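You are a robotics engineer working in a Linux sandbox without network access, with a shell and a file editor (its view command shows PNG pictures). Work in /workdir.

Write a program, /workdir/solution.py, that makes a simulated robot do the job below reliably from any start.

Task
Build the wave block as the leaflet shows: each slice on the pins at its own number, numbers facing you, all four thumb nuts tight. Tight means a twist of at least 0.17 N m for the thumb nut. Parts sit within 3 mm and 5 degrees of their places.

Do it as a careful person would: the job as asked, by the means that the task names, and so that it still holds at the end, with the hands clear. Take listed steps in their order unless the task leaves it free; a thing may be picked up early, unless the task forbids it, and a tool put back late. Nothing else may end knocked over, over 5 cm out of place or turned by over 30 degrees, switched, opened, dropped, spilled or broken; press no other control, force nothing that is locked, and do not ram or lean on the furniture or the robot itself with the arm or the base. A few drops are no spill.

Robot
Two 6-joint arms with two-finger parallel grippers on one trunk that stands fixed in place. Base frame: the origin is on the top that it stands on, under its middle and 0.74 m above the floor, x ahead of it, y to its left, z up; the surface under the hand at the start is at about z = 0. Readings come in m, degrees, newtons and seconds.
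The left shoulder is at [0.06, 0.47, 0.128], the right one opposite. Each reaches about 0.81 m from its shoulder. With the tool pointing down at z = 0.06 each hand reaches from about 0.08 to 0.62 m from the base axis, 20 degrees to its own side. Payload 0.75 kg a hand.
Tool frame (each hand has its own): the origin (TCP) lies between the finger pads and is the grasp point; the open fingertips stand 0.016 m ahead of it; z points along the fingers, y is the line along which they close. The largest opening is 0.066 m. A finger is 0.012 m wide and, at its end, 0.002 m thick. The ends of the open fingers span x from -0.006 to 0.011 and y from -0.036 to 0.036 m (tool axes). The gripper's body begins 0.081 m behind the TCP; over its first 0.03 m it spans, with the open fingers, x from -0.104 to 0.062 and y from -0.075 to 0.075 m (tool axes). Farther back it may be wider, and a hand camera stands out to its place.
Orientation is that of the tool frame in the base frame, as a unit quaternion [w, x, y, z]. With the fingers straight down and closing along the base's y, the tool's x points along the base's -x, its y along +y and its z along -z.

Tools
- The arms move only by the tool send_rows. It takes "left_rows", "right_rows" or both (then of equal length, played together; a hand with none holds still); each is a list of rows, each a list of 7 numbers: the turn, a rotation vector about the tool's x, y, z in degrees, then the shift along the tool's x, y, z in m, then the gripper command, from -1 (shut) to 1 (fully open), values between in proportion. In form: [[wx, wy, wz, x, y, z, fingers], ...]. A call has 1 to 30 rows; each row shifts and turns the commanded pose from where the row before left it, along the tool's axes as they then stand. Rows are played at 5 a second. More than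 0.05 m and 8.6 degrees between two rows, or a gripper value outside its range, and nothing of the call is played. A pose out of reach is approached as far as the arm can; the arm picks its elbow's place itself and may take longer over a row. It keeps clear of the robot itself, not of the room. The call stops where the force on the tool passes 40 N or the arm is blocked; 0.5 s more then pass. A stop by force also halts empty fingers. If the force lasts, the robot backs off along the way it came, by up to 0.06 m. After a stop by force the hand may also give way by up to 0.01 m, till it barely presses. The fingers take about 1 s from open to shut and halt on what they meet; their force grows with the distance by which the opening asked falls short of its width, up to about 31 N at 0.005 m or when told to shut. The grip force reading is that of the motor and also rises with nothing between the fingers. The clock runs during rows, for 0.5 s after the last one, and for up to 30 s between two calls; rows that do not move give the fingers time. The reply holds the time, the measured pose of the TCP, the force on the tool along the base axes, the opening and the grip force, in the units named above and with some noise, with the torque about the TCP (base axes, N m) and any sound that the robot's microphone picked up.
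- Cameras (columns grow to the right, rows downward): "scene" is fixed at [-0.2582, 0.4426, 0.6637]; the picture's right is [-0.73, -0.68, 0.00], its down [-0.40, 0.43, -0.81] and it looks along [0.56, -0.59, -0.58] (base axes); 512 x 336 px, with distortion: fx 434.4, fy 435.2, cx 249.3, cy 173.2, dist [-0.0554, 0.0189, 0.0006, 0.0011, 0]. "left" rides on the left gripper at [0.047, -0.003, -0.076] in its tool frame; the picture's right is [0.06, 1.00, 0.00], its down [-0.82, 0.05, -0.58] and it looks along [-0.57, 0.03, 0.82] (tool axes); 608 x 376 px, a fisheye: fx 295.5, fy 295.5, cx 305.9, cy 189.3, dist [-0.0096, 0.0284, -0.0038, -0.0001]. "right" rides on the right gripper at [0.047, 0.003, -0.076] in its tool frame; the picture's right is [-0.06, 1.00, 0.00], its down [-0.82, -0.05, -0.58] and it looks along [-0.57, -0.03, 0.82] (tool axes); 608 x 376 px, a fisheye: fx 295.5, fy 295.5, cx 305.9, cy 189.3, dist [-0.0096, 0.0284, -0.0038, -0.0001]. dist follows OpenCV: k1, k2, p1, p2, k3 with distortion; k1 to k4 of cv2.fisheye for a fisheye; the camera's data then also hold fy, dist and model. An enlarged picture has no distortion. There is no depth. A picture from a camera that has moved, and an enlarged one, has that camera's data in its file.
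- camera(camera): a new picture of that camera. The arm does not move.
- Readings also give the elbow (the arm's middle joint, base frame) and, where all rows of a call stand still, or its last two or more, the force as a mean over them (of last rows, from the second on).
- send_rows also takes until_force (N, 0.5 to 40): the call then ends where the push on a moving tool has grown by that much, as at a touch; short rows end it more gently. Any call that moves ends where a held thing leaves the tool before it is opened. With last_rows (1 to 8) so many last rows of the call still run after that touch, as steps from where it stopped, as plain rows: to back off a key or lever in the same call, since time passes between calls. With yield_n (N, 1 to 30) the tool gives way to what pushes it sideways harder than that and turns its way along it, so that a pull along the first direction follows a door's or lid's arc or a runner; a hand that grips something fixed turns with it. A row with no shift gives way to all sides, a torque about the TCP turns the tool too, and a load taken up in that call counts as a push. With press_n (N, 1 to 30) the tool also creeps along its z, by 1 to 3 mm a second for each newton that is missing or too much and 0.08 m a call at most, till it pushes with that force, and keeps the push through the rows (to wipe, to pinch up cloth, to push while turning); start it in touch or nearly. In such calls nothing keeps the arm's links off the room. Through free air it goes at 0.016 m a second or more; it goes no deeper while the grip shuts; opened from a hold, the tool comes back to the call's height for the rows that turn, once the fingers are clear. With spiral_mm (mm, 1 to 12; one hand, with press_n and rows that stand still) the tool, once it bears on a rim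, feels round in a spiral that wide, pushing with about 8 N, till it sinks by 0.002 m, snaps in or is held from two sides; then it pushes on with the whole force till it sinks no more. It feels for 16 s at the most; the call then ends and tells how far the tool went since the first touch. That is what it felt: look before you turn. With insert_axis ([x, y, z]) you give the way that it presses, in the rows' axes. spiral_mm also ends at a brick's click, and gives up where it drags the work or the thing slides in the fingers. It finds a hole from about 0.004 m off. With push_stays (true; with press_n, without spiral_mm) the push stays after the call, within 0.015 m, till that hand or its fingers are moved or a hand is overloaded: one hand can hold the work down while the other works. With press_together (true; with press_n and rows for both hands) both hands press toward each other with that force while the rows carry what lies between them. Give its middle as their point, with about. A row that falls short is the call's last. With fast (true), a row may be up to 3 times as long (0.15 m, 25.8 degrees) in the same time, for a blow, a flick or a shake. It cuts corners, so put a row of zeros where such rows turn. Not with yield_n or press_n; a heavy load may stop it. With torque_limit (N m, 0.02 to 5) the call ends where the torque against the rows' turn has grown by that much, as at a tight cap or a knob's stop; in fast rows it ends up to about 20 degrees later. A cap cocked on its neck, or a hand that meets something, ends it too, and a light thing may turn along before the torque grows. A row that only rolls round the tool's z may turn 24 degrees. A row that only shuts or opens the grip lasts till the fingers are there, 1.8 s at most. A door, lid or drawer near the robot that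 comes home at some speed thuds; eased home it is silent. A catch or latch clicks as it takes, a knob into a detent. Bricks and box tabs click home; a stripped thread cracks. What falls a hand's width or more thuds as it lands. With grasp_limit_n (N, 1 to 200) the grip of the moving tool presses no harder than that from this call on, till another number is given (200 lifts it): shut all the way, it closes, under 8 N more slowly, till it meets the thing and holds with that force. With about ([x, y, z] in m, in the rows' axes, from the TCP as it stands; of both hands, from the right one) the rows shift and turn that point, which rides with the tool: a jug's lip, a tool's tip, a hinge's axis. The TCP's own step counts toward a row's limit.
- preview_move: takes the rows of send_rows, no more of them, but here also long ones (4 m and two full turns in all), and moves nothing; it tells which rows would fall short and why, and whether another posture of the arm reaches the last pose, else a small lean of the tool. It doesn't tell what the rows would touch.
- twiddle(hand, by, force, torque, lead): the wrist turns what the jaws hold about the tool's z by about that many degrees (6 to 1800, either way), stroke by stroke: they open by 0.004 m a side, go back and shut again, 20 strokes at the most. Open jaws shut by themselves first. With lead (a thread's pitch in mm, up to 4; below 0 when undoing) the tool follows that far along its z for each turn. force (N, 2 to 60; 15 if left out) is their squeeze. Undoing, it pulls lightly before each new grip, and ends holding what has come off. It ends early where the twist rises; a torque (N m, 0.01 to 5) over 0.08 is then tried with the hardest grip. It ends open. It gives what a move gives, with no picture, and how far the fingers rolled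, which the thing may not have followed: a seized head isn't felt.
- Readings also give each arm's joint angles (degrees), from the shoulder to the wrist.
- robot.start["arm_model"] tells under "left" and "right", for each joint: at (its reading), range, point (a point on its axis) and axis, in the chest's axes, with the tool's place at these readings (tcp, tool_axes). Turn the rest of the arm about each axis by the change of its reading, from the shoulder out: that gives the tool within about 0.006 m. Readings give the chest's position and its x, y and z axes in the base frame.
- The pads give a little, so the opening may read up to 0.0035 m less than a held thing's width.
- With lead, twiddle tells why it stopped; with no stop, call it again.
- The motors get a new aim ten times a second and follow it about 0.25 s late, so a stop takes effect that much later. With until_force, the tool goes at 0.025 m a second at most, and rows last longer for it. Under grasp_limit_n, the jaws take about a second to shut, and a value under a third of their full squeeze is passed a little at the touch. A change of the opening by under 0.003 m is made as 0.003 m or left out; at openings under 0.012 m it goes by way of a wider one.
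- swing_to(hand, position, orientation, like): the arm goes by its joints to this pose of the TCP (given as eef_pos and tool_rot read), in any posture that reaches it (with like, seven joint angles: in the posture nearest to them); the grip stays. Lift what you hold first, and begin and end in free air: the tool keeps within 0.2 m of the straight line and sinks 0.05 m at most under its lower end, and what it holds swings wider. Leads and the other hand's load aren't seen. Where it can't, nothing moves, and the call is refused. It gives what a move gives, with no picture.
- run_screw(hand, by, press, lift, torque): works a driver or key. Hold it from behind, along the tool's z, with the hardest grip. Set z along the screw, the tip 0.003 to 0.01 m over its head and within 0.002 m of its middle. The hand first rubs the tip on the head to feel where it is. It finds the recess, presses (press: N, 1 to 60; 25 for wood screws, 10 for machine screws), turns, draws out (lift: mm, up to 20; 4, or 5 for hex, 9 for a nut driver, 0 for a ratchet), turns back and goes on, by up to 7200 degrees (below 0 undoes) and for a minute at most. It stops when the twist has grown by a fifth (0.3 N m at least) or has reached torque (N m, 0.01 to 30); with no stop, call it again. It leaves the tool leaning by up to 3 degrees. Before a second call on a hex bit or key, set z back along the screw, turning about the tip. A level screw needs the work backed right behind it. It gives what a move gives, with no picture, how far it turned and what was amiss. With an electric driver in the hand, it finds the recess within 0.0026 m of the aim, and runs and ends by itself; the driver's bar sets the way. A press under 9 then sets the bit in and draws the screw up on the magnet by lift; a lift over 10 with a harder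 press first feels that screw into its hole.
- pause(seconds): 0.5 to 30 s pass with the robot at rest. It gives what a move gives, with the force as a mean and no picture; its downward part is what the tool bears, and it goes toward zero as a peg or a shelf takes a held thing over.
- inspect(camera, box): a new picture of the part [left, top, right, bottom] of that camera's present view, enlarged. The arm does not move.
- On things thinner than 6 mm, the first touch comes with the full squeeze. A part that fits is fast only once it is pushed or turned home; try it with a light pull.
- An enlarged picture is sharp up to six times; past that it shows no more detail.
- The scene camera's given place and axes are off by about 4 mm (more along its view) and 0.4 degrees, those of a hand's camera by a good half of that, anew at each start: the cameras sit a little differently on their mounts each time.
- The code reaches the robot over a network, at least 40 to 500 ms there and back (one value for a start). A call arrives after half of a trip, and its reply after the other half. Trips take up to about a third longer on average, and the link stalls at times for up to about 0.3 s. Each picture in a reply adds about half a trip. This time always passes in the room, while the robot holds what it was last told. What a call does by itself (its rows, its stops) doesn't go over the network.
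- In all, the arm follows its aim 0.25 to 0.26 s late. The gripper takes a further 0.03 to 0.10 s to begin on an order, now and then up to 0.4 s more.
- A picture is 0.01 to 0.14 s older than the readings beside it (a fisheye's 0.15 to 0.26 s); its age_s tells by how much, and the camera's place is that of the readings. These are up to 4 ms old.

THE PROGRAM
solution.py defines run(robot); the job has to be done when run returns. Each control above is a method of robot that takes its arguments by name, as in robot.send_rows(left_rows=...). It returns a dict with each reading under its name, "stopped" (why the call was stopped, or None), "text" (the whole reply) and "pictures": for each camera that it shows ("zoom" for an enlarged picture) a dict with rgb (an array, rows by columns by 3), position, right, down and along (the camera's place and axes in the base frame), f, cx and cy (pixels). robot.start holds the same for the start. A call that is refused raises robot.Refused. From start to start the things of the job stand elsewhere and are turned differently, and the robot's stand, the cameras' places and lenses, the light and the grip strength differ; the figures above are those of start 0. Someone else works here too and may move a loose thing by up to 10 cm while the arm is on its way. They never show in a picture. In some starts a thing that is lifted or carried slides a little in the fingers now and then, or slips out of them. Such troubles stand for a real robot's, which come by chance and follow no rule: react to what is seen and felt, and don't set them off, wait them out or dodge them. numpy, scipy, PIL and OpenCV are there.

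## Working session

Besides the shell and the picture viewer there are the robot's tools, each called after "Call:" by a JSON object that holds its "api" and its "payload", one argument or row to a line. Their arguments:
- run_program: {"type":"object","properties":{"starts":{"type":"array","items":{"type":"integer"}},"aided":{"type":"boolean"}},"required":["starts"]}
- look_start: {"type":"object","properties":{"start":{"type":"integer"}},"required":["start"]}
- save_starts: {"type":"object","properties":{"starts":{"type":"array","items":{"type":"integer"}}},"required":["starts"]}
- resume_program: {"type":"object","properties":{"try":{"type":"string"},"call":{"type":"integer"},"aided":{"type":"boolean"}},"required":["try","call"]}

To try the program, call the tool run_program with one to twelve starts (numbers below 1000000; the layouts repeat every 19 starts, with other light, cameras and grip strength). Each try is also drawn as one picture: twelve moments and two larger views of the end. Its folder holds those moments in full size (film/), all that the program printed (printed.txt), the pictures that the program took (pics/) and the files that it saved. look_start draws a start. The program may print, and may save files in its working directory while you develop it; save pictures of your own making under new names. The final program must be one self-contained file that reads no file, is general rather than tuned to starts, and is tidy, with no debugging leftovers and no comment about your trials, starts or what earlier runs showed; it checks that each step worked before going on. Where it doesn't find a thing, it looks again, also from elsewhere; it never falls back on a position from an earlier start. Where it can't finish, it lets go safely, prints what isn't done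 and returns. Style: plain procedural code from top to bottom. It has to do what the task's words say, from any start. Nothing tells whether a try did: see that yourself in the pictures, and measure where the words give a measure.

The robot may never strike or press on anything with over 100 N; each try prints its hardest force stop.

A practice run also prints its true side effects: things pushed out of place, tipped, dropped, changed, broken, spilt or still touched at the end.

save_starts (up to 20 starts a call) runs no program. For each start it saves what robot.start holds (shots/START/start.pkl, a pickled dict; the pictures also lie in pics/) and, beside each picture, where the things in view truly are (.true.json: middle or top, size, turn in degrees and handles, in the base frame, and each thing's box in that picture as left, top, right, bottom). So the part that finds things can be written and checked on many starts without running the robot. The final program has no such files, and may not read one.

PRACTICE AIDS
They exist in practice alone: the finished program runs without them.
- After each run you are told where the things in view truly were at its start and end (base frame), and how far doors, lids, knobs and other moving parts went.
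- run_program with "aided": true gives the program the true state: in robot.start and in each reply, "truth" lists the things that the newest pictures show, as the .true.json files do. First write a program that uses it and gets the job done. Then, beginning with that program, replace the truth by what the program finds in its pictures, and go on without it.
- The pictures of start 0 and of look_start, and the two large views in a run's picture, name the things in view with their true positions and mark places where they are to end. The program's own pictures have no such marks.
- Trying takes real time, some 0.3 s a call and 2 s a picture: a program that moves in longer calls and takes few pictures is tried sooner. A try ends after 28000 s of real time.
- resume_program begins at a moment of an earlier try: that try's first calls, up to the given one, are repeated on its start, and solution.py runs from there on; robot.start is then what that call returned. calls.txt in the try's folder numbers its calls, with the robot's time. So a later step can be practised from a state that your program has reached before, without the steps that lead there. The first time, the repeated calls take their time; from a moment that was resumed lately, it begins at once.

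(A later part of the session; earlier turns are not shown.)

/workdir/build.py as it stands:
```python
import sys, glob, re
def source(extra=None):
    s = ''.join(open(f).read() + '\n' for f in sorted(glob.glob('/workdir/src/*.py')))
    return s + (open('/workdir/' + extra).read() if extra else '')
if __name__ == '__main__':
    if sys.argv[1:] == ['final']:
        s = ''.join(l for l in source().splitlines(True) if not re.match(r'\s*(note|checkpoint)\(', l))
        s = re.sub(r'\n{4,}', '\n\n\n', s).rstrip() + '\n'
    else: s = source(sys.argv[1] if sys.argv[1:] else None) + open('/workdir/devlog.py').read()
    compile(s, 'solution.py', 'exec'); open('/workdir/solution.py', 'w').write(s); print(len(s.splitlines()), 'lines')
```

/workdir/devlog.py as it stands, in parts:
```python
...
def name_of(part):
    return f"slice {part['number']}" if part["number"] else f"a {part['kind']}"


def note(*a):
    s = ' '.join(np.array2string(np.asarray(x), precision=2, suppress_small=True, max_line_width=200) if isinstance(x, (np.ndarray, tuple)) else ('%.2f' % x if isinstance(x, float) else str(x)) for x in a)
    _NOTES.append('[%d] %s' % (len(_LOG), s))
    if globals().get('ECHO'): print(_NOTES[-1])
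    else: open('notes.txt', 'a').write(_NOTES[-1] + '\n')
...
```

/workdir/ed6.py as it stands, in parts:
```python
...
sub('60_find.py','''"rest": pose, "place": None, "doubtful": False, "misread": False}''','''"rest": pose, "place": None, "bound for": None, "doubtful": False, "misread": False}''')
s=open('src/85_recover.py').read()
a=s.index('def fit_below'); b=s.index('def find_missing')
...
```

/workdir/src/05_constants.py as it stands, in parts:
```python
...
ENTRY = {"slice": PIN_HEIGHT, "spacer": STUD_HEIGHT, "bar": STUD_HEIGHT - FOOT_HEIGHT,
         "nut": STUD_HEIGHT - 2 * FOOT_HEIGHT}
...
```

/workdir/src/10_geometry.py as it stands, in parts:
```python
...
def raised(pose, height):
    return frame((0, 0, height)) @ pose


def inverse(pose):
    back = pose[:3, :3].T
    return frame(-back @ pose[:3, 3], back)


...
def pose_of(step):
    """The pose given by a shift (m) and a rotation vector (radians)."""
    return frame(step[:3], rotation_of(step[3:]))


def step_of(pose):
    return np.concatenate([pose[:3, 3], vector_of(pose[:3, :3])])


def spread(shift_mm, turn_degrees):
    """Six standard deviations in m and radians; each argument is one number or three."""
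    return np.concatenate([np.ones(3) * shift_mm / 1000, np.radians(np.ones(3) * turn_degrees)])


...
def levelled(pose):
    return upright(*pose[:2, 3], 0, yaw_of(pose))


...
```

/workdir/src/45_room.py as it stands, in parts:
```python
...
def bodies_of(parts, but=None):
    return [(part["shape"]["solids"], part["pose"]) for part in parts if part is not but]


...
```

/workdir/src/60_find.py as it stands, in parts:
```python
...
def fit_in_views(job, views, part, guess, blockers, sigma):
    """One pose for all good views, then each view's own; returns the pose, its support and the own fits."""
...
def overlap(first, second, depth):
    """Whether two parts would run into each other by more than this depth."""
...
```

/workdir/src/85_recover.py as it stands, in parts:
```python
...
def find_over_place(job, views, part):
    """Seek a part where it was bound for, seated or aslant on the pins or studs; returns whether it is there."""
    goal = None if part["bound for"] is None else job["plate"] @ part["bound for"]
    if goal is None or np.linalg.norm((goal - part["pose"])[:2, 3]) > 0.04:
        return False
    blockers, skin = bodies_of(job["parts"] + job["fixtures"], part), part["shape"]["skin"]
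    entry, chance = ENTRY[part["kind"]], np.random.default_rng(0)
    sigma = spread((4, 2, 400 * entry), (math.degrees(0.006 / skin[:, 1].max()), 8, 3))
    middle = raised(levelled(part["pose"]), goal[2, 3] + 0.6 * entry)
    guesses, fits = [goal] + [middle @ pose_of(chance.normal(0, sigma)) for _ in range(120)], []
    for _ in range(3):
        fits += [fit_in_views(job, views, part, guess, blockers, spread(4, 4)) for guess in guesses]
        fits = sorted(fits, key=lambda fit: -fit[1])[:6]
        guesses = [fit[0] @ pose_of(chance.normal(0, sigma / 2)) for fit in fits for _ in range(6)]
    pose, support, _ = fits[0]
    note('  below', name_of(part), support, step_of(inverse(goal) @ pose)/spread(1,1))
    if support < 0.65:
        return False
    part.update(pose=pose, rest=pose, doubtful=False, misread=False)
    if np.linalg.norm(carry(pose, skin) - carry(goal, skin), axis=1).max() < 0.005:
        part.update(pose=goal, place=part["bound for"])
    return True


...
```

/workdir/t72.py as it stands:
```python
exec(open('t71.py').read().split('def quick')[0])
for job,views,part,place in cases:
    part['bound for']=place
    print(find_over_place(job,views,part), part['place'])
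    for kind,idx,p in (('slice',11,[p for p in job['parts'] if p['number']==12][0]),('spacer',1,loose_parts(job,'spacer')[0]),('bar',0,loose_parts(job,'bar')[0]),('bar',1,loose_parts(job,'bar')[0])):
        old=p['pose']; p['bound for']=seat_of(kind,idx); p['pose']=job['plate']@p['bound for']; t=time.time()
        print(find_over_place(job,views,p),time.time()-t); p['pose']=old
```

```bash
cd /workdir && python3 - <<'EOF'
s=open('src/85_recover.py').read()
a=s.index('    blockers, skin = bodies_of(job["parts"] + job["fixtures"], part), part["shape"]["skin"]')
b=s.index('    part.update(pose=pose, rest=pose, doubtful=False, misread=False)')
s=s[:a]+'''    others, skin = [other for other in job["parts"] if other is not part], part["shape"]["skin"]
    blockers, entry, chance = bodies_of(others + job["fixtures"]), ENTRY[part["kind"]], np.random.default_rng(0)
    sigma = spread((4, 2, 400 * entry), (math.degrees(0.006 / skin[:, 1].max()), 8, 3))
    middle = raised(levelled(part["pose"]), goal[2, 3] + 0.6 * entry)
    guesses, fits = [goal] + [middle @ pose_of(chance.normal(0, sigma)) for _ in range(120)], [(goal, 0.0)]
    for _ in range(3):
        for guess in guesses:
            pose, support, _ = fit_in_views(job, views, part, guess, blockers, spread(4, 4))
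            if not any(overlap(dict(part, pose=pose), other, 0.004) for other in others):
                fits.append((pose, support))
        fits = sorted(fits, key=lambda fit: -fit[1])[:6]
        guesses = [pose @ pose_of(chance.normal(0, sigma / 2)) for pose, _ in fits for _ in range(6)]
    pose, support = fits[0]
    note('  below', name_of(part), support, step_of(inverse(goal) @ pose)/spread(1,1))
    if support < 0.65:
        return False
'''+s[b:]
open('src/85_recover.py','w').write(s)
EOF
python3 t72.py; python3 build.py x17.py
```

```text
[0]   below slice 11 0.81 [ 1.59 -0.2   9.14 -4.75 11.77  3.25]
True None
[0]   below slice 12 0.35 [-0.7   2.12  8.97  2.93 11.92  4.14]
False 22.36117959022522
[0]   below a spacer 0.33 [ 2.73  0.66 34.72  1.57  6.53  1.77]
False 19.35495924949646
[0]   below a bar 0.43 [-1.21  0.58 -0.03  0.12  2.46  0.06]
False 18.127912282943726
[0]   below a bar 0.55 [-1.97  7.57 28.7  -3.23 19.32 -0.93]
False 21.4108989238739
[0]   below slice 11 0.83 [ 1.5  -0.21  9.24 -5.29 11.38  4.38]
True None
[0]   below slice 12 0.36 [ 0.25  4.14  5.02 -4.05 11.11  4.93]
False 21.703941345214844
[0]   below a spacer 0.34 [10.92  6.16 -1.94 -3.04  4.4  -1.87]
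False 19.36969757080078
[0]   below a bar 0.40 [-8.38  0.97 18.68 -5.96 -1.48 -2.26]
False 18.59068465232849
[0]   below a bar 0.58 [ 5.11  3.32 25.3  -2.81 -8.64 -0.13]
False 23.14455556869507
2626 lines
```

Call:
{"api": "resume_program", "payload": {
  "try": "033_start213",
  "call": 305
}}

```text
start 213: the program ran to its end; ended at 1045 s after 264 calls; force stops 0; side effects: none; picture: runs/039_start213/film.png
truly, at the start (base frame, m): contour slice middle [0.293, -0.4, 0.036], turned -74.0 degrees; contour slice middle [0.349, 0.225, 0.039], turned -106.0 degrees; contour slice middle [0.507, -0.481, 0.039], turned -96.0 degrees; contour slice middle [0.445, 0.139, 0.038], turned -109.0 degrees; contour slice middle [0.49, -0.362, 0.035], turned -2.0 degrees; contour slice middle [0.323, 0.135, 0.031], turned -67.0 degrees; contour slice middle [0.54, 0.177, 0.028], turned -154.0 degrees; contour slice middle [0.382, -0.495, 0.029], turned -98.0 degrees; contour slice middle [0.22, 0.066, 0.033], turned -59.0 degrees; contour slice middle [0.248, -0.506, 0.038], turned -75.0 degrees; contour slice middle [0.448, 0.047, 0.043], turned -87.0 degrees; contour slice middle [0.4, -0.378, 0.046], turned -114.0 degrees; spacer block middle [0.472, -0.137, 0.008], turned -10.0 degrees; clamp bar middle [0.374, -0.169, 0.008], turned -87.0 degrees; spacer block middle [0.477, -0.253, 0.008], turned 0.0 degrees; clamp bar middle [0.427, -0.156, 0.008], turned -91.0 degrees
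truly, at the end (base frame, m): contour slice middle [0.275, -0.04, 0.05], turned -90.0 degrees; contour slice middle [0.275, -0.059, 0.053], turned -90.0 degrees; contour slice middle [0.275, -0.078, 0.053], turned -90.0 degrees; contour slice middle [0.275, -0.097, 0.052], turned -90.0 degrees; contour slice middle [0.275, -0.116, 0.049], turned -90.0 degrees; contour slice middle [0.275, -0.135, 0.045], turned -90.0 degrees; contour slice middle [0.275, -0.154, 0.042], turned -90.0 degrees; contour slice middle [0.275, -0.173, 0.043], turned -90.0 degrees; contour slice middle [0.275, -0.192, 0.047], turned -90.0 degrees; contour slice middle [0.275, -0.212, 0.052], turned -90.0 degrees; contour slice middle [0.275, -0.23, 0.057], turned -90.0 degrees; contour slice middle [0.275, -0.249, 0.06], turned -90.0 degrees; spacer block middle [0.275, 0.005, 0.022], turned -90.0 degrees; clamp bar middle [0.244, -0.145, 0.037], turned -90.0 degrees; spacer block middle [0.276, -0.295, 0.022], turned 90.0 degrees; clamp bar middle [0.305, -0.145, 0.037], turned -90.0 degrees
(np.float64(0.0009000000000000952), 'runs/033_start213/job_slice9_305.pkl')
['4 of the nuts not in place']
calls 264 real 434 cpu 108
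```

```bash
cd /workdir; grep -v "settle\|  off\|  plate" runs/039_start213/notes.txt | cut -c1-200 | head -120
```

```text
[0] plan slice 11 [0.45 0.05] cost 8.93 table [ 0.16 -0.02] [('left', -12, 0, 44)]
[3]   refit slice 11 [ 0.01  0.39 -0.98] 0.15 0.85 180 180
[3]   number 11 0.82 best 11 0 [0.5  0.82]
[6]   refit slice 11 [-0.2  -0.36 -0.48] -0.13 0.70 151 178
[8] gripped slice 11 left 42.90 44.00 [ 0.2  -0.56  1.13  0.31 -0.06 -0.03]
[11]   hold [  0.55  -0.25 -10.81  -0.13   1.09   0.21] 0.61 142 [0.   0.01 0.  ]
[13] put slice 11 [ 0.15 -0.11  1.17] [ 1.3 -5.6  8.9]
[14] plan slice 11 [ 0.16 -0.02] cost 4.15 seat [ 0.28 -0.23] [('right', 0, 0, 44)]
[18]   refit a nut [0. 0. 0.] -0.00 0.00 0 0
[18]   refit slice 11 [0.18 0.87 0.63] 0.04 0.72 179 180
[18]   number 11 0.85 best 11 0 [0.31 0.85]
[23]   refit slice 11 [0.54 0.14 1.26] -0.06 0.68 127 179
[26] gripped slice 11 right 42.90 44.00 [-0.16 -0.34  0.44 -0.04  0.07 -0.08]
[29] INJECT aslant slice 11
[30]   hold [ -0.78   0.27 -10.82   0.13  -0.72  -0.18] 0.72 115 [0.   0.01 0.  ]
[33]   enter [-0.34 -1.1  -2.2  15.8 ]
[34]   eased [ 0.5 -0.3  0.7]
[37]   seated slice 11 [ 1.11 -1.73  0.37 -1.95 -1.44  0.48] 0.29 168
[45]   again a bar 0.94 4 [-0.12  0.22 -0.44]
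[45]   below slice 11 0.82 [ 3.1   0.11  8.77 -4.72 10.78  6.47]
[45] checkpoint again
[45] plan slice 11 [ 0.28 -0.23] cost 3.81 seat [ 0.28 -0.23] [('right', -12, 0, 44)]
[47]   refit slice 11 [-0.73  0.34 -0.18] 0.14 0.73 184 184
[47]   number 11 0.85 best 11 0 [0.48 0.85]
[51]   refit slice 11 [-0.47 -0.45  0.01] -0.33 0.72 142 187
[53] gripped slice 11 right 42.90 44.00 [ 1.34 -0.07 -0.5  -0.16 -0.21  0.18]
[58]   hold [-0.88  0.33 -0.06 -0.38 -0.38  0.24] 0.65 100 [0 0 0]
[61]   enter [-5.38  1.2   0.9   3.1 ]
[62]   down [-0.72  1.4  -1.1  12.9 ]
[63]   hold [ 0.59 -0.17  0.15 -0.29 -0.58 -0.04] 0.76 77 [0 0 0]
[66]   seated slice 11 [-0.29  0.06  0.27  0.03 -0.13 -0.41] 0.77 157
[66] checkpoint slice10
[66] plan slice 12 [ 0.4  -0.38] cost 3.30 seat [ 0.28 -0.25] [('right', -12, 0, 44)]
[68]   refit slice 12 [-0.16  0.05 -1.44] -0.30 0.79 188 188
[68]   number 12 0.75 best 12 0 [0.29 0.75]
[73]   refit slice 12 [-0.48 -0.27 -0.42] 0.14 0.59 157 187
[75] gripped slice 12 right 42.90 44.00 [ 0.94 -1.35 -0.31 -0.05  0.22 -0.07]
[78] INJECT aslant slice 12
[79]   hold [-2.33  0.15 -1.02 -0.22 -2.52  0.05] 0.66 121 [0 0 0]
[82]   enter [  0.43  -2.8  -12.4   22.5 ]
[83]   eased [-3.1 -5.4  3.6]
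[86]   seated slice 12 [-1.2   2.43 -0.66  1.5   0.32 -1.73] 0.25 138
[94]   again a bar 0.96 4 [ 0.04  0.25 -0.09]
[94]   again a nut 0.85 4 [-0.41  0.64 -1.44]
[94]   below slice 12 0.84 [ 0.25 -0.23  7.84  1.14 18.94 -0.83]
[94] checkpoint again
[94] plan slice 12 [ 0.27 -0.25] cost 5.47 seat [ 0.28 -0.25] [('right', -25, 0, 44)]
[96]   refit slice 12 [-1.   -0.21  1.18] 0.33 0.82 125 132
[96]   number 12 0.68 best 12 0 [-0.07  0.68]
[100]   refit slice 12 [-0.23  0.33  2.1 ] 0.07 0.73 144 162
[102] gripped slice 12 right 42.90 44.00 [-0.5  -0.51  0.03  0.02 -0.17 -0.19]
[106]   hold [ 0.39  0.26 -1.06 -0.01  1.98  0.11] 0.66 113 [ 0.01  0.   -7.  ]
[109]   enter [-5.39  1.1   1.2   2.3 ]
[110]   down [-0.46 -0.7  -5.2  16.8 ]
[111]   hold [ 0.04  0.09  0.05  0.02  0.19 -0.15] 0.64 87 [ 0  0 -7]
[112]   eased [-0.2 -1.9  1.7]
[115]   seated slice 12 [ 0.42 -0.01  0.42 -0.02 -0.45  0.11] 0.77 162
[115] checkpoint slice11
[115] plan a spacer [ 0.47 -0.14] cost 10.61 seat [0.27 0.01] [('right', -25, 0, 22)]
[117]   refit a spacer [-2.14  1.27 -0.77] -0.68 0.94 21 24
[117]   refit a bar [-1.11 -0.07 -0.09] -0.36 0.79 26 90
[117]   refit a bar [-1.35  0.37 -0.57] -0.23 0.73 86 95
[117]   refit a spacer [-0.86  0.92 -1.  ] -0.13 0.91 113 113
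[121]   refit a spacer [-0.03  0.16 -1.37] -0.01 0.93 113 113
[123] gripped a spacer right 20.80 21.80 [ 0.47  0.55 -0.1  -0.3   0.19  0.26]
[128]   hold [-0.05 -0.42 -0.06 -0.2  -0.49  0.33] 0.88 93 [0 0 0]
[131]   enter [-4.58 -0.3  -0.4   1.7 ]
[132]   down [ 0.41 -1.5   2.5   7.5 ]
[133]   hold [ 0.03  0.12  0.44  0.31 -0.04 -0.09] 0.81 79 [0 0 0]
[136]   seated a spacer [-0.    0.54  0.36  0.51  0.25  0.3 ] 0.85 101
[136] INJECT denied a spacer True
[145]   below a spacer 0.88 [-0.4  -0.22  1.44 -1.18  0.98  0.73]
[145] checkpoint again
[145] checkpoint spacer0
[145] plan a spacer [ 0.48 -0.25] cost 8.67 seat [ 0.28 -0.29] [('right', 32, 0, 22)]
[148]   refit a bar [ 3.02  0.04 -0.17] 0.41 0.66 22 57
[148]   refit a spacer [ 1.33  0.11 -0.29] -0.05 0.84 77 80
[152]   refit a spacer [ 0.12 -0.31 -0.65] 0.06 0.88 68 69
[155] gripped a spacer right 20.80 21.80 [-0.69 -0.96  0.82  0.13  0.03  0.14]
[159]   hold [-0.05 -0.09 -0.69  0.36 -0.03  0.33] 0.87 59 [0 0 0]
[162]   enter [-4.78  1.3   0.    2.9 ]
[163]   down [ 0.17  0.5  -0.6   7.7 ]
[164]   hold [-0.07  0.07  0.    0.07  0.02  0.17] 0.92 48 [0 0 0]
[167]   seated a spacer [ 0.04 -0.34  0.69  0.28 -0.02  0.25] 0.85 87
[167] checkpoint spacer1
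[167] plan a bar [ 0.37 -0.17] cost 5.85 seat [ 0.24 -0.14] [('left', -12, 0, 14), ('right', 0, 0, 14)]
[170]   refit a bar [ 1.54 -1.76 -1.3 ] 0.09 0.90 146 166
[170]   refit a bar [ 0.66 -1.75 -1.03] 0.28 0.93 126 127
[172]   refit a bar [-0.41  1.79 -1.2 ] -0.03 0.88 110 158
[172]   refit a bar [-0.14  2.07 -1.29] -0.01 0.92 121 127
[175]   refit a bar [-0.27 -0.62 -0.82] 0.00 0.86 125 125
[179]   refit a bar [-0.68  0.43 -1.23] 0.01 0.90 80 81
[182] gripped a bar left 13.90 14.00 [-0.39 -0.73  0.19 -0.04 -0.02  0.14]
[182] gripped a bar right 13.90 14.00 [ 0.56 -0.24 -0.34  0.17  0.29 -0.1 ]
[184]   hold [-0.09 -0.61 -1.4  -0.57  0.05  0.31] 0.83 119 [0 0 0]
[185]   hold [ 0.3   0.25 -0.89 -0.84 -0.35  0.24] 0.88 78 [0 0 0]
[188]   enter [-4.86  0.3  -6.8   2.3 ] [-4.56  0.8   6.4   2.4 ]
[189]   down [-0.47 -1.   -1.3  12.3 ] [-1.29 -1.3  -0.2  16.1 ]
[190]   hold [-0.    0.02  0.11  0.03  0.13 -0.03] 0.77 101 [0 0 0]
[191]   hold [-0.03 -0.27  0.96 -1.47 -0.04 -0.37] 0.76 73 [0 0 0]
[192]   eased [-0.2  1.1 -2.3] [2.1 1.6 2.8]
[196]   seated a bar [-0.21 -0.49  0.06  0.32 -0.65 -0.11] 0.78 108
[196] INJECT denied a bar True
[205]   below a bar 0.88 [-0.61  0.4   1.14 -0.38 -1.62 -0.24]
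[205] checkpoint again
[205] checkpoint bar0
[205] plan a bar [ 0.43 -0.15] cost 7.10 seat [ 0.31 -0.14] [('left', -12, 0, 14), ('right', 0, 0, 14)]
[208]   refit a bar [-0.2  -1.46 -0.56] 0.11 0.83 126 126
[210]   refit a bar [-0.25  1.95 -1.28] -0.08 0.91 112 121
[213]   refit a bar [-0.03 -0.71 -0.36] -0.09 0.84 125 125
[217]   refit a bar [-0.02 -0.01 -1.47] -0.01 0.85 80 80
[219] gripped a bar left 13.90 14.00 [-0.96 -0.57 -0.38  0.2  -0.05  0.03]
[219] gripped a bar right 13.90 14.00 [ 0.02 -0.19 -0.24  0.12  0.07  0.14]
[220] stopped: stopped in row 6 (left hand): the held thing left the tool; the commanded pose is now the measured one
[220] FAILED a bar [(0.0, [0.403, -0.002, 0.105]), (0.0, [0.398, -0.302, 0.103])]
[220] checkpoint failed
[222] LOST 0
[232]   again a bar 0.56 4 [  1.89   0.58 -31.6 ]
[232] search_again [ 0.4  -0.15] False 4 [('a bar', 0, [0.417, -0.16], 0.96)]
[232] checkpoint again
```

```bash
cd /workdir && cp -r src src_old9 && python3 build.py
```

```text
2590 lines
```

Call:
{"api": "run_program", "payload": {
  "starts": [207,218,219,220,221,222,223,224,225,226,227,228]
}}

```text
start 207: the program ran to its end; ended at 1504 s after 907 calls; force stops 0; side effects: none; picture: runs/040_start207/film.png
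truly, at the start (base frame, m): contour slice middle [0.325, -0.448, 0.036], turned -100.0 degrees; contour slice middle [0.339, 0.2, 0.039], turned -78.0 degrees; contour slice middle [0.44, -0.385, 0.039], turned -89.0 degrees; contour slice middle [0.471, 0.123, 0.038], turned -81.0 degrees; contour slice middle [0.462, -0.348, 0.035], turned -93.0 degrees; contour slice middle [0.3, 0.065, 0.031], turned 114.0 degrees; contour slice middle [0.547, 0.228, 0.028], turned 132.0 degrees; contour slice middle [0.459, -0.468, 0.029], turned -87.0 degrees; contour slice middle [0.346, 0.127, 0.033], turned -104.0 degrees; contour slice middle [0.355, -0.516, 0.038], turned -80.0 degrees; contour slice middle [0.422, 0.065, 0.043], turned -107.0 degrees; contour slice middle [0.303, -0.38, 0.046], turned -105.0 degrees; spacer block middle [0.475, -0.055, 0.008], turned 22.0 degrees; clamp bar middle [0.359, -0.182, 0.008], turned -93.0 degrees; spacer block middle [0.491, -0.26, 0.008], turned 10.0 degrees; clamp bar middle [0.42, -0.148, 0.008], turned -92.0 degrees
truly, at the end (base frame, m): contour slice middle [0.275, -0.04, 0.05], turned -90.0 degrees; contour slice middle [0.275, -0.059, 0.053], turned -90.0 degrees; contour slice middle [0.275, -0.078, 0.053], turned -90.0 degrees; contour slice middle [0.275, -0.097, 0.052], turned -90.0 degrees; contour slice middle [0.275, -0.116, 0.049], turned -90.0 degrees; contour slice middle [0.275, -0.135, 0.045], turned -90.0 degrees; contour slice middle [0.275, -0.154, 0.042], turned -90.0 degrees; contour slice middle [0.275, -0.173, 0.043], turned -90.0 degrees; contour slice middle [0.275, -0.192, 0.047], turned -90.0 degrees; contour slice middle [0.275, -0.211, 0.052], turned -90.0 degrees; contour slice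 middle [0.275, -0.23, 0.057], turned -90.0 degrees; contour slice middle [0.275, -0.249, 0.06], turned -90.0 degrees; spacer block middle [0.275, 0.004, 0.021], turned -90.0 degrees; clamp bar middle [0.244, -0.144, 0.036], turned -90.0 degrees; spacer block middle [0.275, -0.296, 0.021], turned -90.0 degrees; clamp bar middle [0.305, -0.145, 0.036], turned -90.0 degrees
The wave block is built and its four nuts are tight.
calls 907 real 1400 cpu 64

start 218: the program ran to its end; ended at 1806 s after 996 calls; force stops 0; side effects: none; picture: runs/040_start218/film.png
truly, at the start (base frame, m): contour slice middle [0.276, -0.45, 0.036], turned -91.0 degrees; contour slice middle [0.242, 0.239, 0.039], turned -109.0 degrees; contour slice middle [0.487, -0.503, 0.039], turned -82.0 degrees; contour slice middle [0.48, 0.127, 0.038], turned -80.0 degrees; contour slice middle [0.428, -0.381, 0.035], turned -93.0 degrees; contour slice middle [0.388, 0.049, 0.031], turned -2.0 degrees; contour slice middle [0.472, 0.243, 0.028], turned -39.0 degrees; contour slice middle [0.584, -0.433, 0.029], turned 81.0 degrees; contour slice middle [0.231, 0.092, 0.033], turned -104.0 degrees; contour slice middle [0.435, -0.429, 0.038], turned -101.0 degrees; contour slice middle [0.466, 0.067, 0.043], turned -108.0 degrees; contour slice middle [0.31, -0.384, 0.046], turned -95.0 degrees; spacer block middle [0.475, -0.073, 0.008], turned -7.0 degrees; clamp bar middle [0.346, -0.184, 0.008], turned -85.0 degrees; spacer block middle [0.451, -0.262, 0.008], turned 170.0 degrees; clamp bar middle [0.407, -0.186, 0.008], turned -89.0 degrees
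truly, at the end (base frame, m): contour slice middle [0.275, -0.04, 0.05], turned -90.0 degrees; contour slice middle [0.275, -0.06, 0.053], turned -90.0 degrees; contour slice middle [0.275, -0.078, 0.053], turned -90.0 degrees; contour slice middle [0.275, -0.098, 0.052], turned -90.0 degrees; contour slice middle [0.275, -0.117, 0.049], turned -90.0 degrees; contour slice middle [0.275, -0.135, 0.045], turned -90.0 degrees; contour slice middle [0.275, -0.154, 0.042], turned -90.0 degrees; contour slice middle [0.275, -0.174, 0.043], turned -90.0 degrees; contour slice middle [0.275, -0.192, 0.047], turned -90.0 degrees; contour slice middle [0.275, -0.211, 0.052], turned -90.0 degrees; contour slice middle [0.275, -0.23, 0.057], turned -90.0 degrees; contour slice middle [0.275, -0.25, 0.06], turned -90.0 degrees; spacer block middle [0.275, 0.006, 0.021], turned -90.0 degrees; clamp bar middle [0.245, -0.146, 0.036], turned -90.0 degrees; spacer block middle [0.276, -0.296, 0.021], turned 90.0 degrees; clamp bar middle [0.306, -0.145, 0.036], turned -90.0 degrees
The wave block is built and its four nuts are tight.
calls 996 real 1643 cpu 60

start 219: the program ran to its end; ended at 1949 s after 1154 calls; force stops 0; side effects: none; picture: runs/040_start219/film.png
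truly, at the start (base frame, m): contour slice middle [0.226, -0.366, 0.036], turned -106.0 degrees; contour slice middle [0.456, 0.101, 0.039], turned -95.0 degrees; contour slice middle [0.544, -0.464, 0.039], turned -124.0 degrees; contour slice middle [0.313, 0.217, 0.038], turned -66.0 degrees; contour slice middle [0.454, -0.369, 0.035], turned -85.0 degrees; contour slice middle [0.341, 0.077, 0.031], turned 138.0 degrees; contour slice middle [0.477, 0.217, 0.028], turned 144.0 degrees; contour slice middle [0.44, -0.439, 0.029], turned -91.0 degrees; contour slice middle [0.305, 0.157, 0.033], turned -88.0 degrees; contour slice middle [0.357, -0.509, 0.038], turned -73.0 degrees; contour slice middle [0.429, 0.054, 0.043], turned -101.0 degrees; contour slice middle [0.34, -0.389, 0.046], turned -78.0 degrees; spacer block middle [0.485, -0.09, 0.008], turned -3.0 degrees; clamp bar middle [0.351, -0.176, 0.008], turned -94.0 degrees; spacer block middle [0.461, -0.296, 0.008], turned 179.0 degrees; clamp bar middle [0.417, -0.173, 0.008], turned -92.0 degrees
truly, at the end (base frame, m): contour slice middle [0.275, -0.04, 0.05], turned -90.0 degrees; contour slice middle [0.275, -0.059, 0.053], turned -90.0 degrees; contour slice middle [0.275, -0.078, 0.053], turned -90.0 degrees; contour slice middle [0.275, -0.097, 0.052], turned -90.0 degrees; contour slice middle [0.275, -0.116, 0.049], turned -90.0 degrees; contour slice middle [0.275, -0.135, 0.045], turned -90.0 degrees; contour slice middle [0.275, -0.154, 0.042], turned -90.0 degrees; contour slice middle [0.275, -0.173, 0.043], turned -90.0 degrees; contour slice middle [0.275, -0.192, 0.047], turned -90.0 degrees; contour slice middle [0.275, -0.211, 0.052], turned -90.0 degrees; contour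 slice middle [0.275, -0.23, 0.057], turned -90.0 degrees; contour slice middle [0.275, -0.249, 0.06], turned -90.0 degrees; spacer block middle [0.275, 0.005, 0.021], turned -90.0 degrees; clamp bar middle [0.244, -0.145, 0.036], turned -90.0 degrees; spacer block middle [0.274, -0.295, 0.021], turned 90.0 degrees; clamp bar middle [0.305, -0.144, 0.036], turned -90.0 degrees
The wave block is built and its four nuts are tight.
calls 1154 real 2001 cpu 78

start 220: the program ran to its end; ended at 1763 s after 1044 calls; force stops 0; side effects: none; picture: runs/040_start220/film.png
truly, at the start (base frame, m): contour slice middle [0.295, -0.504, 0.036], turned -111.0 degrees; contour slice middle [0.364, 0.167, 0.039], turned -102.0 degrees; contour slice middle [0.525, -0.531, 0.039], turned -73.0 degrees; contour slice middle [0.455, 0.079, 0.038], turned -102.0 degrees; contour slice middle [0.439, -0.413, 0.035], turned 106.0 degrees; contour slice middle [0.262, 0.021, 0.031], turned -96.0 degrees; contour slice middle [0.503, 0.173, 0.028], turned -147.0 degrees; contour slice middle [0.43, -0.467, 0.029], turned -92.0 degrees; contour slice middle [0.329, 0.082, 0.033], turned -101.0 degrees; contour slice middle [0.415, -0.558, 0.038], turned -86.0 degrees; contour slice middle [0.459, 0.023, 0.043], turned -84.0 degrees; contour slice middle [0.335, -0.416, 0.046], turned -90.0 degrees; spacer block middle [0.463, -0.101, 0.008], turned -3.0 degrees; clamp bar middle [0.347, -0.227, 0.008], turned -95.0 degrees; spacer block middle [0.464, -0.278, 0.008], turned 0.0 degrees; clamp bar middle [0.408, -0.181, 0.008], turned 97.0 degrees
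truly, at the end (base frame, m): contour slice middle [0.275, -0.09, 0.05], turned -90.0 degrees; contour slice middle [0.275, -0.109, 0.053], turned -90.0 degrees; contour slice middle [0.275, -0.128, 0.053], turned -90.0 degrees; contour slice middle [0.275, -0.147, 0.052], turned -90.0 degrees; contour slice middle [0.275, -0.166, 0.049], turned -90.0 degrees; contour slice middle [0.275, -0.186, 0.045], turned -90.0 degrees; contour slice middle [0.275, -0.204, 0.042], turned -90.0 degrees; contour slice middle [0.275, -0.223, 0.043], turned -90.0 degrees; contour slice middle [0.275, -0.242, 0.047], turned -90.0 degrees; contour slice middle [0.275, -0.261, 0.052], turned -90.0 degrees; contour slice middle [0.275, -0.28, 0.057], turned -90.0 degrees; contour slice middle [0.275, -0.299, 0.06], turned -90.0 degrees; spacer block middle [0.275, -0.045, 0.021], turned 91.0 degrees; clamp bar middle [0.244, -0.194, 0.036], turned -90.0 degrees; spacer block middle [0.276, -0.345, 0.021], turned -90.0 degrees; clamp bar middle [0.305, -0.195, 0.036], turned 90.0 degrees
The wave block is built and its four nuts are tight.
calls 1044 real 1665 cpu 72

start 221: the program ran to its end; ended at 1934 s after 936 calls; force stops 0; side effects: none; picture: runs/040_start221/film.png
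truly, at the start (base frame, m): contour slice middle [0.335, -0.439, 0.036], turned -87.0 degrees; contour slice middle [0.318, 0.224, 0.039], turned -53.0 degrees; contour slice middle [0.452, -0.505, 0.039], turned -81.0 degrees; contour slice middle [0.499, 0.138, 0.038], turned -105.0 degrees; contour slice middle [0.438, -0.423, 0.035], turned -100.0 degrees; contour slice middle [0.251, 0.089, 0.031], turned -106.0 degrees; contour slice middle [0.421, 0.247, 0.028], turned -102.0 degrees; contour slice middle [0.519, -0.424, 0.029], turned 171.0 degrees; contour slice middle [0.214, 0.184, 0.033], turned -100.0 degrees; contour slice middle [0.335, -0.496, 0.038], turned -63.0 degrees; contour slice middle [0.47, 0.041, 0.043], turned -102.0 degrees; contour slice middle [0.333, -0.375, 0.046], turned -93.0 degrees; spacer block middle [0.474, -0.072, 0.008], turned -147.0 degrees; clamp bar middle [0.355, -0.184, 0.008], turned -93.0 degrees; spacer block middle [0.48, -0.259, 0.008], turned -21.0 degrees; clamp bar middle [0.402, -0.123, 0.008], turned -92.0 degrees
truly, at the end (base frame, m): contour slice middle [0.275, -0.041, 0.05], turned -90.0 degrees; contour slice middle [0.275, -0.059, 0.053], turned -90.0 degrees; contour slice middle [0.275, -0.078, 0.053], turned -90.0 degrees; contour slice middle [0.275, -0.097, 0.052], turned -90.0 degrees; contour slice middle [0.275, -0.116, 0.049], turned -90.0 degrees; contour slice middle [0.275, -0.135, 0.045], turned -90.0 degrees; contour slice middle [0.275, -0.154, 0.042], turned -90.0 degrees; contour slice middle [0.275, -0.173, 0.043], turned -90.0 degrees; contour slice middle [0.275, -0.192, 0.047], turned -90.0 degrees; contour slice middle [0.275, -0.211, 0.052], turned -90.0 degrees;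 contour slice middle [0.275, -0.23, 0.057], turned -90.0 degrees; contour slice middle [0.275, -0.249, 0.06], turned -90.0 degrees; spacer block middle [0.276, 0.005, 0.021], turned -90.0 degrees; clamp bar middle [0.245, -0.145, 0.036], turned -90.0 degrees; spacer block middle [0.276, -0.295, 0.021], turned 90.0 degrees; clamp bar middle [0.306, -0.145, 0.036], turned -90.0 degrees
The wave block is built and its four nuts are tight.
calls 936 real 1705 cpu 58

start 222: the program ran to its end; ended at 1954 s after 1000 calls; force stops 0; side effects: none; picture: runs/040_start222/film.png
truly, at the start (base frame, m): contour slice middle [0.323, -0.431, 0.036], turned -89.0 degrees; contour slice middle [0.206, 0.229, 0.039], turned -83.0 degrees; contour slice middle [0.448, -0.508, 0.039], turned -105.0 degrees; contour slice middle [0.435, 0.128, 0.038], turned -91.0 degrees; contour slice middle [0.426, -0.378, 0.035], turned -71.0 degrees; contour slice middle [0.305, 0.098, 0.031], turned -103.0 degrees; contour slice middle [0.387, 0.219, 0.028], turned 107.0 degrees; contour slice middle [0.49, -0.444, 0.029], turned -90.0 degrees; contour slice middle [0.313, 0.157, 0.033], turned -62.0 degrees; contour slice middle [0.311, -0.489, 0.038], turned -121.0 degrees; contour slice middle [0.421, 0.031, 0.043], turned -87.0 degrees; contour slice middle [0.312, -0.391, 0.046], turned -90.0 degrees; spacer block middle [0.422, -0.088, 0.008], turned -5.0 degrees; clamp bar middle [0.373, -0.158, 0.008], turned -92.0 degrees; spacer block middle [0.454, -0.277, 0.008], turned -21.0 degrees; clamp bar middle [0.507, 0.08, 0.008], turned 90.0 degrees
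truly, at the end (base frame, m): contour slice middle [0.275, -0.04, 0.05], turned -90.0 degrees; contour slice middle [0.275, -0.059, 0.053], turned -90.0 degrees; contour slice middle [0.275, -0.078, 0.053], turned -90.0 degrees; contour slice middle [0.275, -0.097, 0.052], turned -90.0 degrees; contour slice middle [0.275, -0.116, 0.049], turned -90.0 degrees; contour slice middle [0.275, -0.135, 0.045], turned -90.0 degrees; contour slice middle [0.275, -0.154, 0.042], turned -90.0 degrees; contour slice middle [0.275, -0.173, 0.043], turned -90.0 degrees; contour slice middle [0.275, -0.192, 0.047], turned -90.0 degrees; contour slice middle [0.275, -0.211, 0.052], turned -90.0 degrees; contour slice middle [0.275, -0.23, 0.057], turned -90.0 degrees; contour slice middle [0.275, -0.249, 0.06], turned -90.0 degrees; spacer block middle [0.276, 0.006, 0.021], turned -90.0 degrees; clamp bar middle [0.244, -0.146, 0.036], turned -90.0 degrees; spacer block middle [0.274, -0.294, 0.021], turned 90.0 degrees; clamp bar middle [0.306, -0.145, 0.036], turned 90.0 degrees
The wave block is built and its four nuts are tight.
calls 1000 real 1778 cpu 73

start 223: the program ran to its end; ended at 2244 s after 1064 calls; force stops 0; side effects: none; picture: runs/040_start223/film.png
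truly, at the start (base frame, m): contour slice middle [0.382, -0.418, 0.036], turned 90.0 degrees; contour slice middle [0.322, 0.241, 0.039], turned -112.0 degrees; contour slice middle [0.481, -0.508, 0.039], turned -92.0 degrees; contour slice middle [0.466, 0.133, 0.038], turned -115.0 degrees; contour slice middle [0.435, -0.38, 0.035], turned -93.0 degrees; contour slice middle [0.254, 0.053, 0.031], turned -88.0 degrees; contour slice middle [0.486, 0.203, 0.028], turned 61.0 degrees; contour slice middle [0.589, -0.448, 0.029], turned 168.0 degrees; contour slice middle [0.363, 0.169, 0.033], turned -67.0 degrees; contour slice middle [0.385, -0.49, 0.038], turned -88.0 degrees; contour slice middle [0.459, 0.05, 0.043], turned -101.0 degrees; contour slice middle [0.429, -0.341, 0.046], turned -94.0 degrees; spacer block middle [0.468, -0.068, 0.008], turned -21.0 degrees; clamp bar middle [0.35, -0.149, 0.008], turned -87.0 degrees; spacer block middle [0.47, -0.178, 0.008], turned -39.0 degrees; clamp bar middle [0.409, -0.146, 0.008], turned -88.0 degrees
truly, at the end (base frame, m): contour slice middle [0.275, -0.04, 0.05], turned -90.0 degrees; contour slice middle [0.275, -0.059, 0.053], turned -90.0 degrees; contour slice middle [0.275, -0.078, 0.053], turned -90.0 degrees; contour slice middle [0.275, -0.097, 0.052], turned -90.0 degrees; contour slice middle [0.275, -0.116, 0.049], turned -90.0 degrees; contour slice middle [0.275, -0.135, 0.045], turned -90.0 degrees; contour slice middle [0.275, -0.154, 0.042], turned -90.0 degrees; contour slice middle [0.275, -0.173, 0.043], turned -90.0 degrees; contour slice middle [0.275, -0.192, 0.047], turned -90.0 degrees; contour slice middle [0.275, -0.211, 0.052], turned -90.0 degrees; contour slice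 middle [0.275, -0.23, 0.057], turned -90.0 degrees; contour slice middle [0.275, -0.249, 0.06], turned -90.0 degrees; spacer block middle [0.276, 0.005, 0.021], turned -90.0 degrees; clamp bar middle [0.244, -0.145, 0.036], turned -90.0 degrees; spacer block middle [0.275, -0.295, 0.021], turned -90.0 degrees; clamp bar middle [0.305, -0.145, 0.036], turned -90.0 degrees
The wave block is built and its four nuts are tight.
calls 1064 real 1993 cpu 70

start 224: the program ran to its end; ended at 1790 s after 984 calls; force stops 0; side effects: none; picture: runs/040_start224/film.png
truly, at the start (base frame, m): contour slice middle [0.256, -0.415, 0.036], turned -86.0 degrees; contour slice middle [0.289, 0.228, 0.039], turned -60.0 degrees; contour slice middle [0.462, -0.5, 0.039], turned -92.0 degrees; contour slice middle [0.466, 0.12, 0.038], turned -78.0 degrees; contour slice middle [0.373, -0.426, 0.035], turned 103.0 degrees; contour slice middle [0.159, -0.006, 0.031], turned -128.0 degrees; contour slice middle [0.571, 0.176, 0.028], turned 129.0 degrees; contour slice middle [0.488, -0.43, 0.029], turned -20.0 degrees; contour slice middle [0.196, 0.072, 0.033], turned -91.0 degrees; contour slice middle [0.239, -0.495, 0.038], turned -116.0 degrees; contour slice middle [0.472, 0.057, 0.043], turned -78.0 degrees; contour slice middle [0.278, -0.359, 0.046], turned -118.0 degrees; spacer block middle [0.481, -0.096, 0.008], turned -162.0 degrees; clamp bar middle [0.367, -0.119, 0.008], turned -88.0 degrees; spacer block middle [0.48, -0.266, 0.008], turned 10.0 degrees; clamp bar middle [0.42, -0.143, 0.008], turned -85.0 degrees
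truly, at the end (base frame, m): contour slice middle [0.275, -0.04, 0.05], turned -90.0 degrees; contour slice middle [0.275, -0.06, 0.053], turned -90.0 degrees; contour slice middle [0.275, -0.079, 0.053], turned -90.0 degrees; contour slice middle [0.275, -0.097, 0.052], turned -90.0 degrees; contour slice middle [0.275, -0.116, 0.049], turned -90.0 degrees; contour slice middle [0.275, -0.135, 0.045], turned -90.0 degrees; contour slice middle [0.275, -0.154, 0.042], turned -90.0 degrees; contour slice middle [0.275, -0.173, 0.043], turned -90.0 degrees; contour slice middle [0.275, -0.193, 0.047], turned -90.0 degrees; contour slice middle [0.275, -0.211, 0.052], turned -90.0 degrees; contour slice middle [0.275, -0.23, 0.057], turned -90.0 degrees; contour slice middle [0.275, -0.25, 0.06], turned -90.0 degrees; spacer block middle [0.276, 0.005, 0.021], turned -90.0 degrees; clamp bar middle [0.245, -0.146, 0.036], turned -90.0 degrees; spacer block middle [0.275, -0.294, 0.021], turned -90.0 degrees; clamp bar middle [0.306, -0.144, 0.036], turned -90.0 degrees
The wave block is built and its four nuts are tight.
calls 984 real 1665 cpu 62

start 225: the program ran to its end; ended at 1710 s after 1005 calls; force stops 0; side effects: none; picture: runs/040_start225/film.png
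truly, at the start (base frame, m): contour slice middle [0.309, -0.461, 0.036], turned -93.0 degrees; contour slice middle [0.224, 0.204, 0.039], turned -85.0 degrees; contour slice middle [0.42, -0.472, 0.039], turned -96.0 degrees; contour slice middle [0.433, 0.154, 0.038], turned -97.0 degrees; contour slice middle [0.403, -0.364, 0.035], turned -93.0 degrees; contour slice middle [0.313, 0.104, 0.031], turned -120.0 degrees; contour slice middle [0.553, 0.209, 0.028], turned 161.0 degrees; contour slice middle [0.514, -0.383, 0.029], turned -153.0 degrees; contour slice middle [0.332, 0.175, 0.033], turned -108.0 degrees; contour slice middle [0.303, -0.515, 0.038], turned -96.0 degrees; contour slice middle [0.437, 0.074, 0.043], turned -90.0 degrees; contour slice middle [0.28, -0.379, 0.046], turned -91.0 degrees; spacer block middle [0.472, -0.08, 0.008], turned -176.0 degrees; clamp bar middle [0.348, -0.173, 0.008], turned -95.0 degrees; spacer block middle [0.473, -0.26, 0.008], turned 19.0 degrees; clamp bar middle [0.414, -0.157, 0.008], turned -87.0 degrees
truly, at the end (base frame, m): contour slice middle [0.275, -0.04, 0.05], turned -90.0 degrees; contour slice middle [0.275, -0.059, 0.053], turned -90.0 degrees; contour slice middle [0.275, -0.078, 0.053], turned -90.0 degrees; contour slice middle [0.275, -0.097, 0.052], turned -90.0 degrees; contour slice middle [0.275, -0.116, 0.049], turned -90.0 degrees; contour slice middle [0.275, -0.135, 0.045], turned -90.0 degrees; contour slice middle [0.275, -0.154, 0.042], turned -90.0 degrees; contour slice middle [0.275, -0.173, 0.043], turned -90.0 degrees; contour slice middle [0.275, -0.192, 0.047], turned -90.0 degrees; contour slice middle [0.275, -0.211, 0.052], turned -90.0 degrees; contour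 slice middle [0.275, -0.23, 0.057], turned -90.0 degrees; contour slice middle [0.275, -0.249, 0.06], turned -90.0 degrees; spacer block middle [0.275, 0.006, 0.021], turned 90.0 degrees; clamp bar middle [0.244, -0.145, 0.036], turned -90.0 degrees; spacer block middle [0.276, -0.295, 0.021], turned -90.0 degrees; clamp bar middle [0.306, -0.144, 0.036], turned -90.0 degrees
The wave block is built and its four nuts are tight.
calls 1005 real 1625 cpu 84

start 226: the program ran to its end; ended at 1597 s after 873 calls; force stops 0; side effects: none; picture: runs/040_start226/film.png
truly, at the start (base frame, m): contour slice middle [0.325, -0.448, 0.036], turned -100.0 degrees; contour slice middle [0.339, 0.2, 0.039], turned -78.0 degrees; contour slice middle [0.44, -0.385, 0.039], turned -89.0 degrees; contour slice middle [0.471, 0.123, 0.038], turned -81.0 degrees; contour slice middle [0.462, -0.348, 0.035], turned -94.0 degrees; contour slice middle [0.3, 0.065, 0.031], turned 114.0 degrees; contour slice middle [0.547, 0.228, 0.028], turned 132.0 degrees; contour slice middle [0.459, -0.468, 0.029], turned -87.0 degrees; contour slice middle [0.346, 0.126, 0.033], turned -104.0 degrees; contour slice middle [0.355, -0.516, 0.038], turned -80.0 degrees; contour slice middle [0.422, 0.065, 0.043], turned -107.0 degrees; contour slice middle [0.302, -0.381, 0.046], turned -105.0 degrees; spacer block middle [0.475, -0.056, 0.008], turned 22.0 degrees; clamp bar middle [0.359, -0.182, 0.008], turned -93.0 degrees; spacer block middle [0.491, -0.26, 0.008], turned 10.0 degrees; clamp bar middle [0.42, -0.148, 0.008], turned -92.0 degrees
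truly, at the end (base frame, m): contour slice middle [0.275, -0.04, 0.05], turned -90.0 degrees; contour slice middle [0.275, -0.06, 0.053], turned -90.0 degrees; contour slice middle [0.275, -0.078, 0.053], turned -90.0 degrees; contour slice middle [0.275, -0.098, 0.052], turned -90.0 degrees; contour slice middle [0.275, -0.116, 0.049], turned -90.0 degrees; contour slice middle [0.275, -0.135, 0.045], turned -90.0 degrees; contour slice middle [0.275, -0.154, 0.042], turned -90.0 degrees; contour slice middle [0.275, -0.173, 0.043], turned -90.0 degrees; contour slice middle [0.275, -0.192, 0.047], turned -90.0 degrees; contour slice middle [0.275, -0.211, 0.052], turned -90.0 degrees; contour slice middle [0.275, -0.23, 0.057], turned -90.0 degrees; contour slice middle [0.275, -0.249, 0.06], turned -90.0 degrees; spacer block middle [0.274, 0.005, 0.021], turned 90.0 degrees; clamp bar middle [0.244, -0.145, 0.036], turned -90.0 degrees; spacer block middle [0.275, -0.296, 0.021], turned -90.0 degrees; clamp bar middle [0.306, -0.145, 0.036], turned -90.0 degrees
The wave block is built and its four nuts are tight.
calls 873 real 1468 cpu 64

start 227: the program ran to its end; ended at 1910 s after 1005 calls; force stops 0; side effects: none; picture: runs/040_start227/film.png
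truly, at the start (base frame, m): contour slice middle [0.292, -0.428, 0.036], turned -83.0 degrees; contour slice middle [0.31, 0.234, 0.039], turned -94.0 degrees; contour slice middle [0.479, -0.509, 0.039], turned -107.0 degrees; contour slice middle [0.504, 0.133, 0.038], turned -114.0 degrees; contour slice middle [0.456, -0.362, 0.035], turned 107.0 degrees; contour slice middle [0.35, 0.126, 0.031], turned -75.0 degrees; contour slice middle [0.367, 0.181, 0.028], turned -77.0 degrees; contour slice middle [0.362, -0.477, 0.029], turned -91.0 degrees; contour slice middle [0.191, 0.156, 0.033], turned -90.0 degrees; contour slice middle [0.267, -0.505, 0.038], turned -109.0 degrees; contour slice middle [0.441, 0.078, 0.043], turned -95.0 degrees; contour slice middle [0.349, -0.372, 0.046], turned -92.0 degrees; spacer block middle [0.471, -0.025, 0.008], turned 142.0 degrees; clamp bar middle [0.338, -0.108, 0.008], turned -88.0 degrees; spacer block middle [0.46, -0.251, 0.008], turned 153.0 degrees; clamp bar middle [0.395, -0.153, 0.008], turned -86.0 degrees
truly, at the end (base frame, m): contour slice middle [0.275, -0.041, 0.05], turned -90.0 degrees; contour slice middle [0.275, -0.059, 0.053], turned -90.0 degrees; contour slice middle [0.275, -0.078, 0.053], turned -90.0 degrees; contour slice middle [0.275, -0.097, 0.052], turned -90.0 degrees; contour slice middle [0.275, -0.116, 0.049], turned -90.0 degrees; contour slice middle [0.275, -0.135, 0.045], turned -90.0 degrees; contour slice middle [0.275, -0.154, 0.042], turned -90.0 degrees; contour slice middle [0.275, -0.173, 0.043], turned -90.0 degrees; contour slice middle [0.275, -0.192, 0.047], turned -90.0 degrees; contour slice middle [0.275, -0.211, 0.052], turned -90.0 degrees; contour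 slice middle [0.275, -0.23, 0.057], turned -90.0 degrees; contour slice middle [0.275, -0.249, 0.06], turned -90.0 degrees; spacer block middle [0.275, 0.005, 0.021], turned 90.0 degrees; clamp bar middle [0.306, -0.145, 0.036], turned -90.0 degrees; spacer block middle [0.274, -0.295, 0.021], turned -90.0 degrees; clamp bar middle [0.244, -0.145, 0.036], turned -90.0 degrees
The wave block is built and its four nuts are tight.
calls 1005 real 1722 cpu 58

start 228: the program ran to its end; ended at 1955 s after 1220 calls; force stops 0; side effects: none; picture: runs/040_start228/film.png
truly, at the start (base frame, m): contour slice middle [0.249, -0.432, 0.036], turned -83.0 degrees; contour slice middle [0.174, 0.072, 0.039], turned -68.0 degrees; contour slice middle [0.448, -0.496, 0.039], turned -101.0 degrees; contour slice middle [0.372, 0.139, 0.038], turned -89.0 degrees; contour slice middle [0.355, -0.42, 0.035], turned -177.0 degrees; contour slice middle [0.287, 0.071, 0.031], turned 53.0 degrees; contour slice middle [0.451, 0.197, 0.028], turned 111.0 degrees; contour slice middle [0.477, -0.426, 0.029], turned -53.0 degrees; contour slice middle [0.277, 0.174, 0.033], turned -96.0 degrees; contour slice middle [0.275, -0.478, 0.038], turned -93.0 degrees; contour slice middle [0.417, 0.104, 0.043], turned -89.0 degrees; contour slice middle [0.272, -0.385, 0.046], turned -93.0 degrees; spacer block middle [0.403, -0.056, 0.008], turned -176.0 degrees; clamp bar middle [0.315, -0.178, 0.008], turned -84.0 degrees; spacer block middle [0.409, -0.319, 0.008], turned -6.0 degrees; clamp bar middle [0.366, -0.149, 0.008], turned -89.0 degrees
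truly, at the end (base frame, m): contour slice middle [0.225, -0.041, 0.05], turned -90.0 degrees; contour slice middle [0.225, -0.059, 0.053], turned -90.0 degrees; contour slice middle [0.225, -0.078, 0.053], turned -90.0 degrees; contour slice middle [0.225, -0.098, 0.052], turned -90.0 degrees; contour slice middle [0.225, -0.116, 0.049], turned -90.0 degrees; contour slice middle [0.225, -0.135, 0.045], turned -90.0 degrees; contour slice middle [0.225, -0.154, 0.042], turned -90.0 degrees; contour slice middle [0.225, -0.173, 0.043], turned -90.0 degrees; contour slice middle [0.225, -0.192, 0.047], turned -90.0 degrees; contour slice middle [0.225, -0.211, 0.052], turned -90.0 degrees; contour slice middle [0.225, -0.23, 0.057], turned -90.0 degrees; contour slice middle [0.225, -0.249, 0.06], turned -90.0 degrees; spacer block middle [0.226, 0.005, 0.021], turned -90.0 degrees; clamp bar middle [0.194, -0.145, 0.036], turned -90.0 degrees; spacer block middle [0.225, -0.295, 0.021], turned 91.0 degrees; clamp bar middle [0.255, -0.144, 0.036], turned -90.0 degrees
The wave block is built and its four nuts are tight.
calls 1220 real 1919 cpu 77
```

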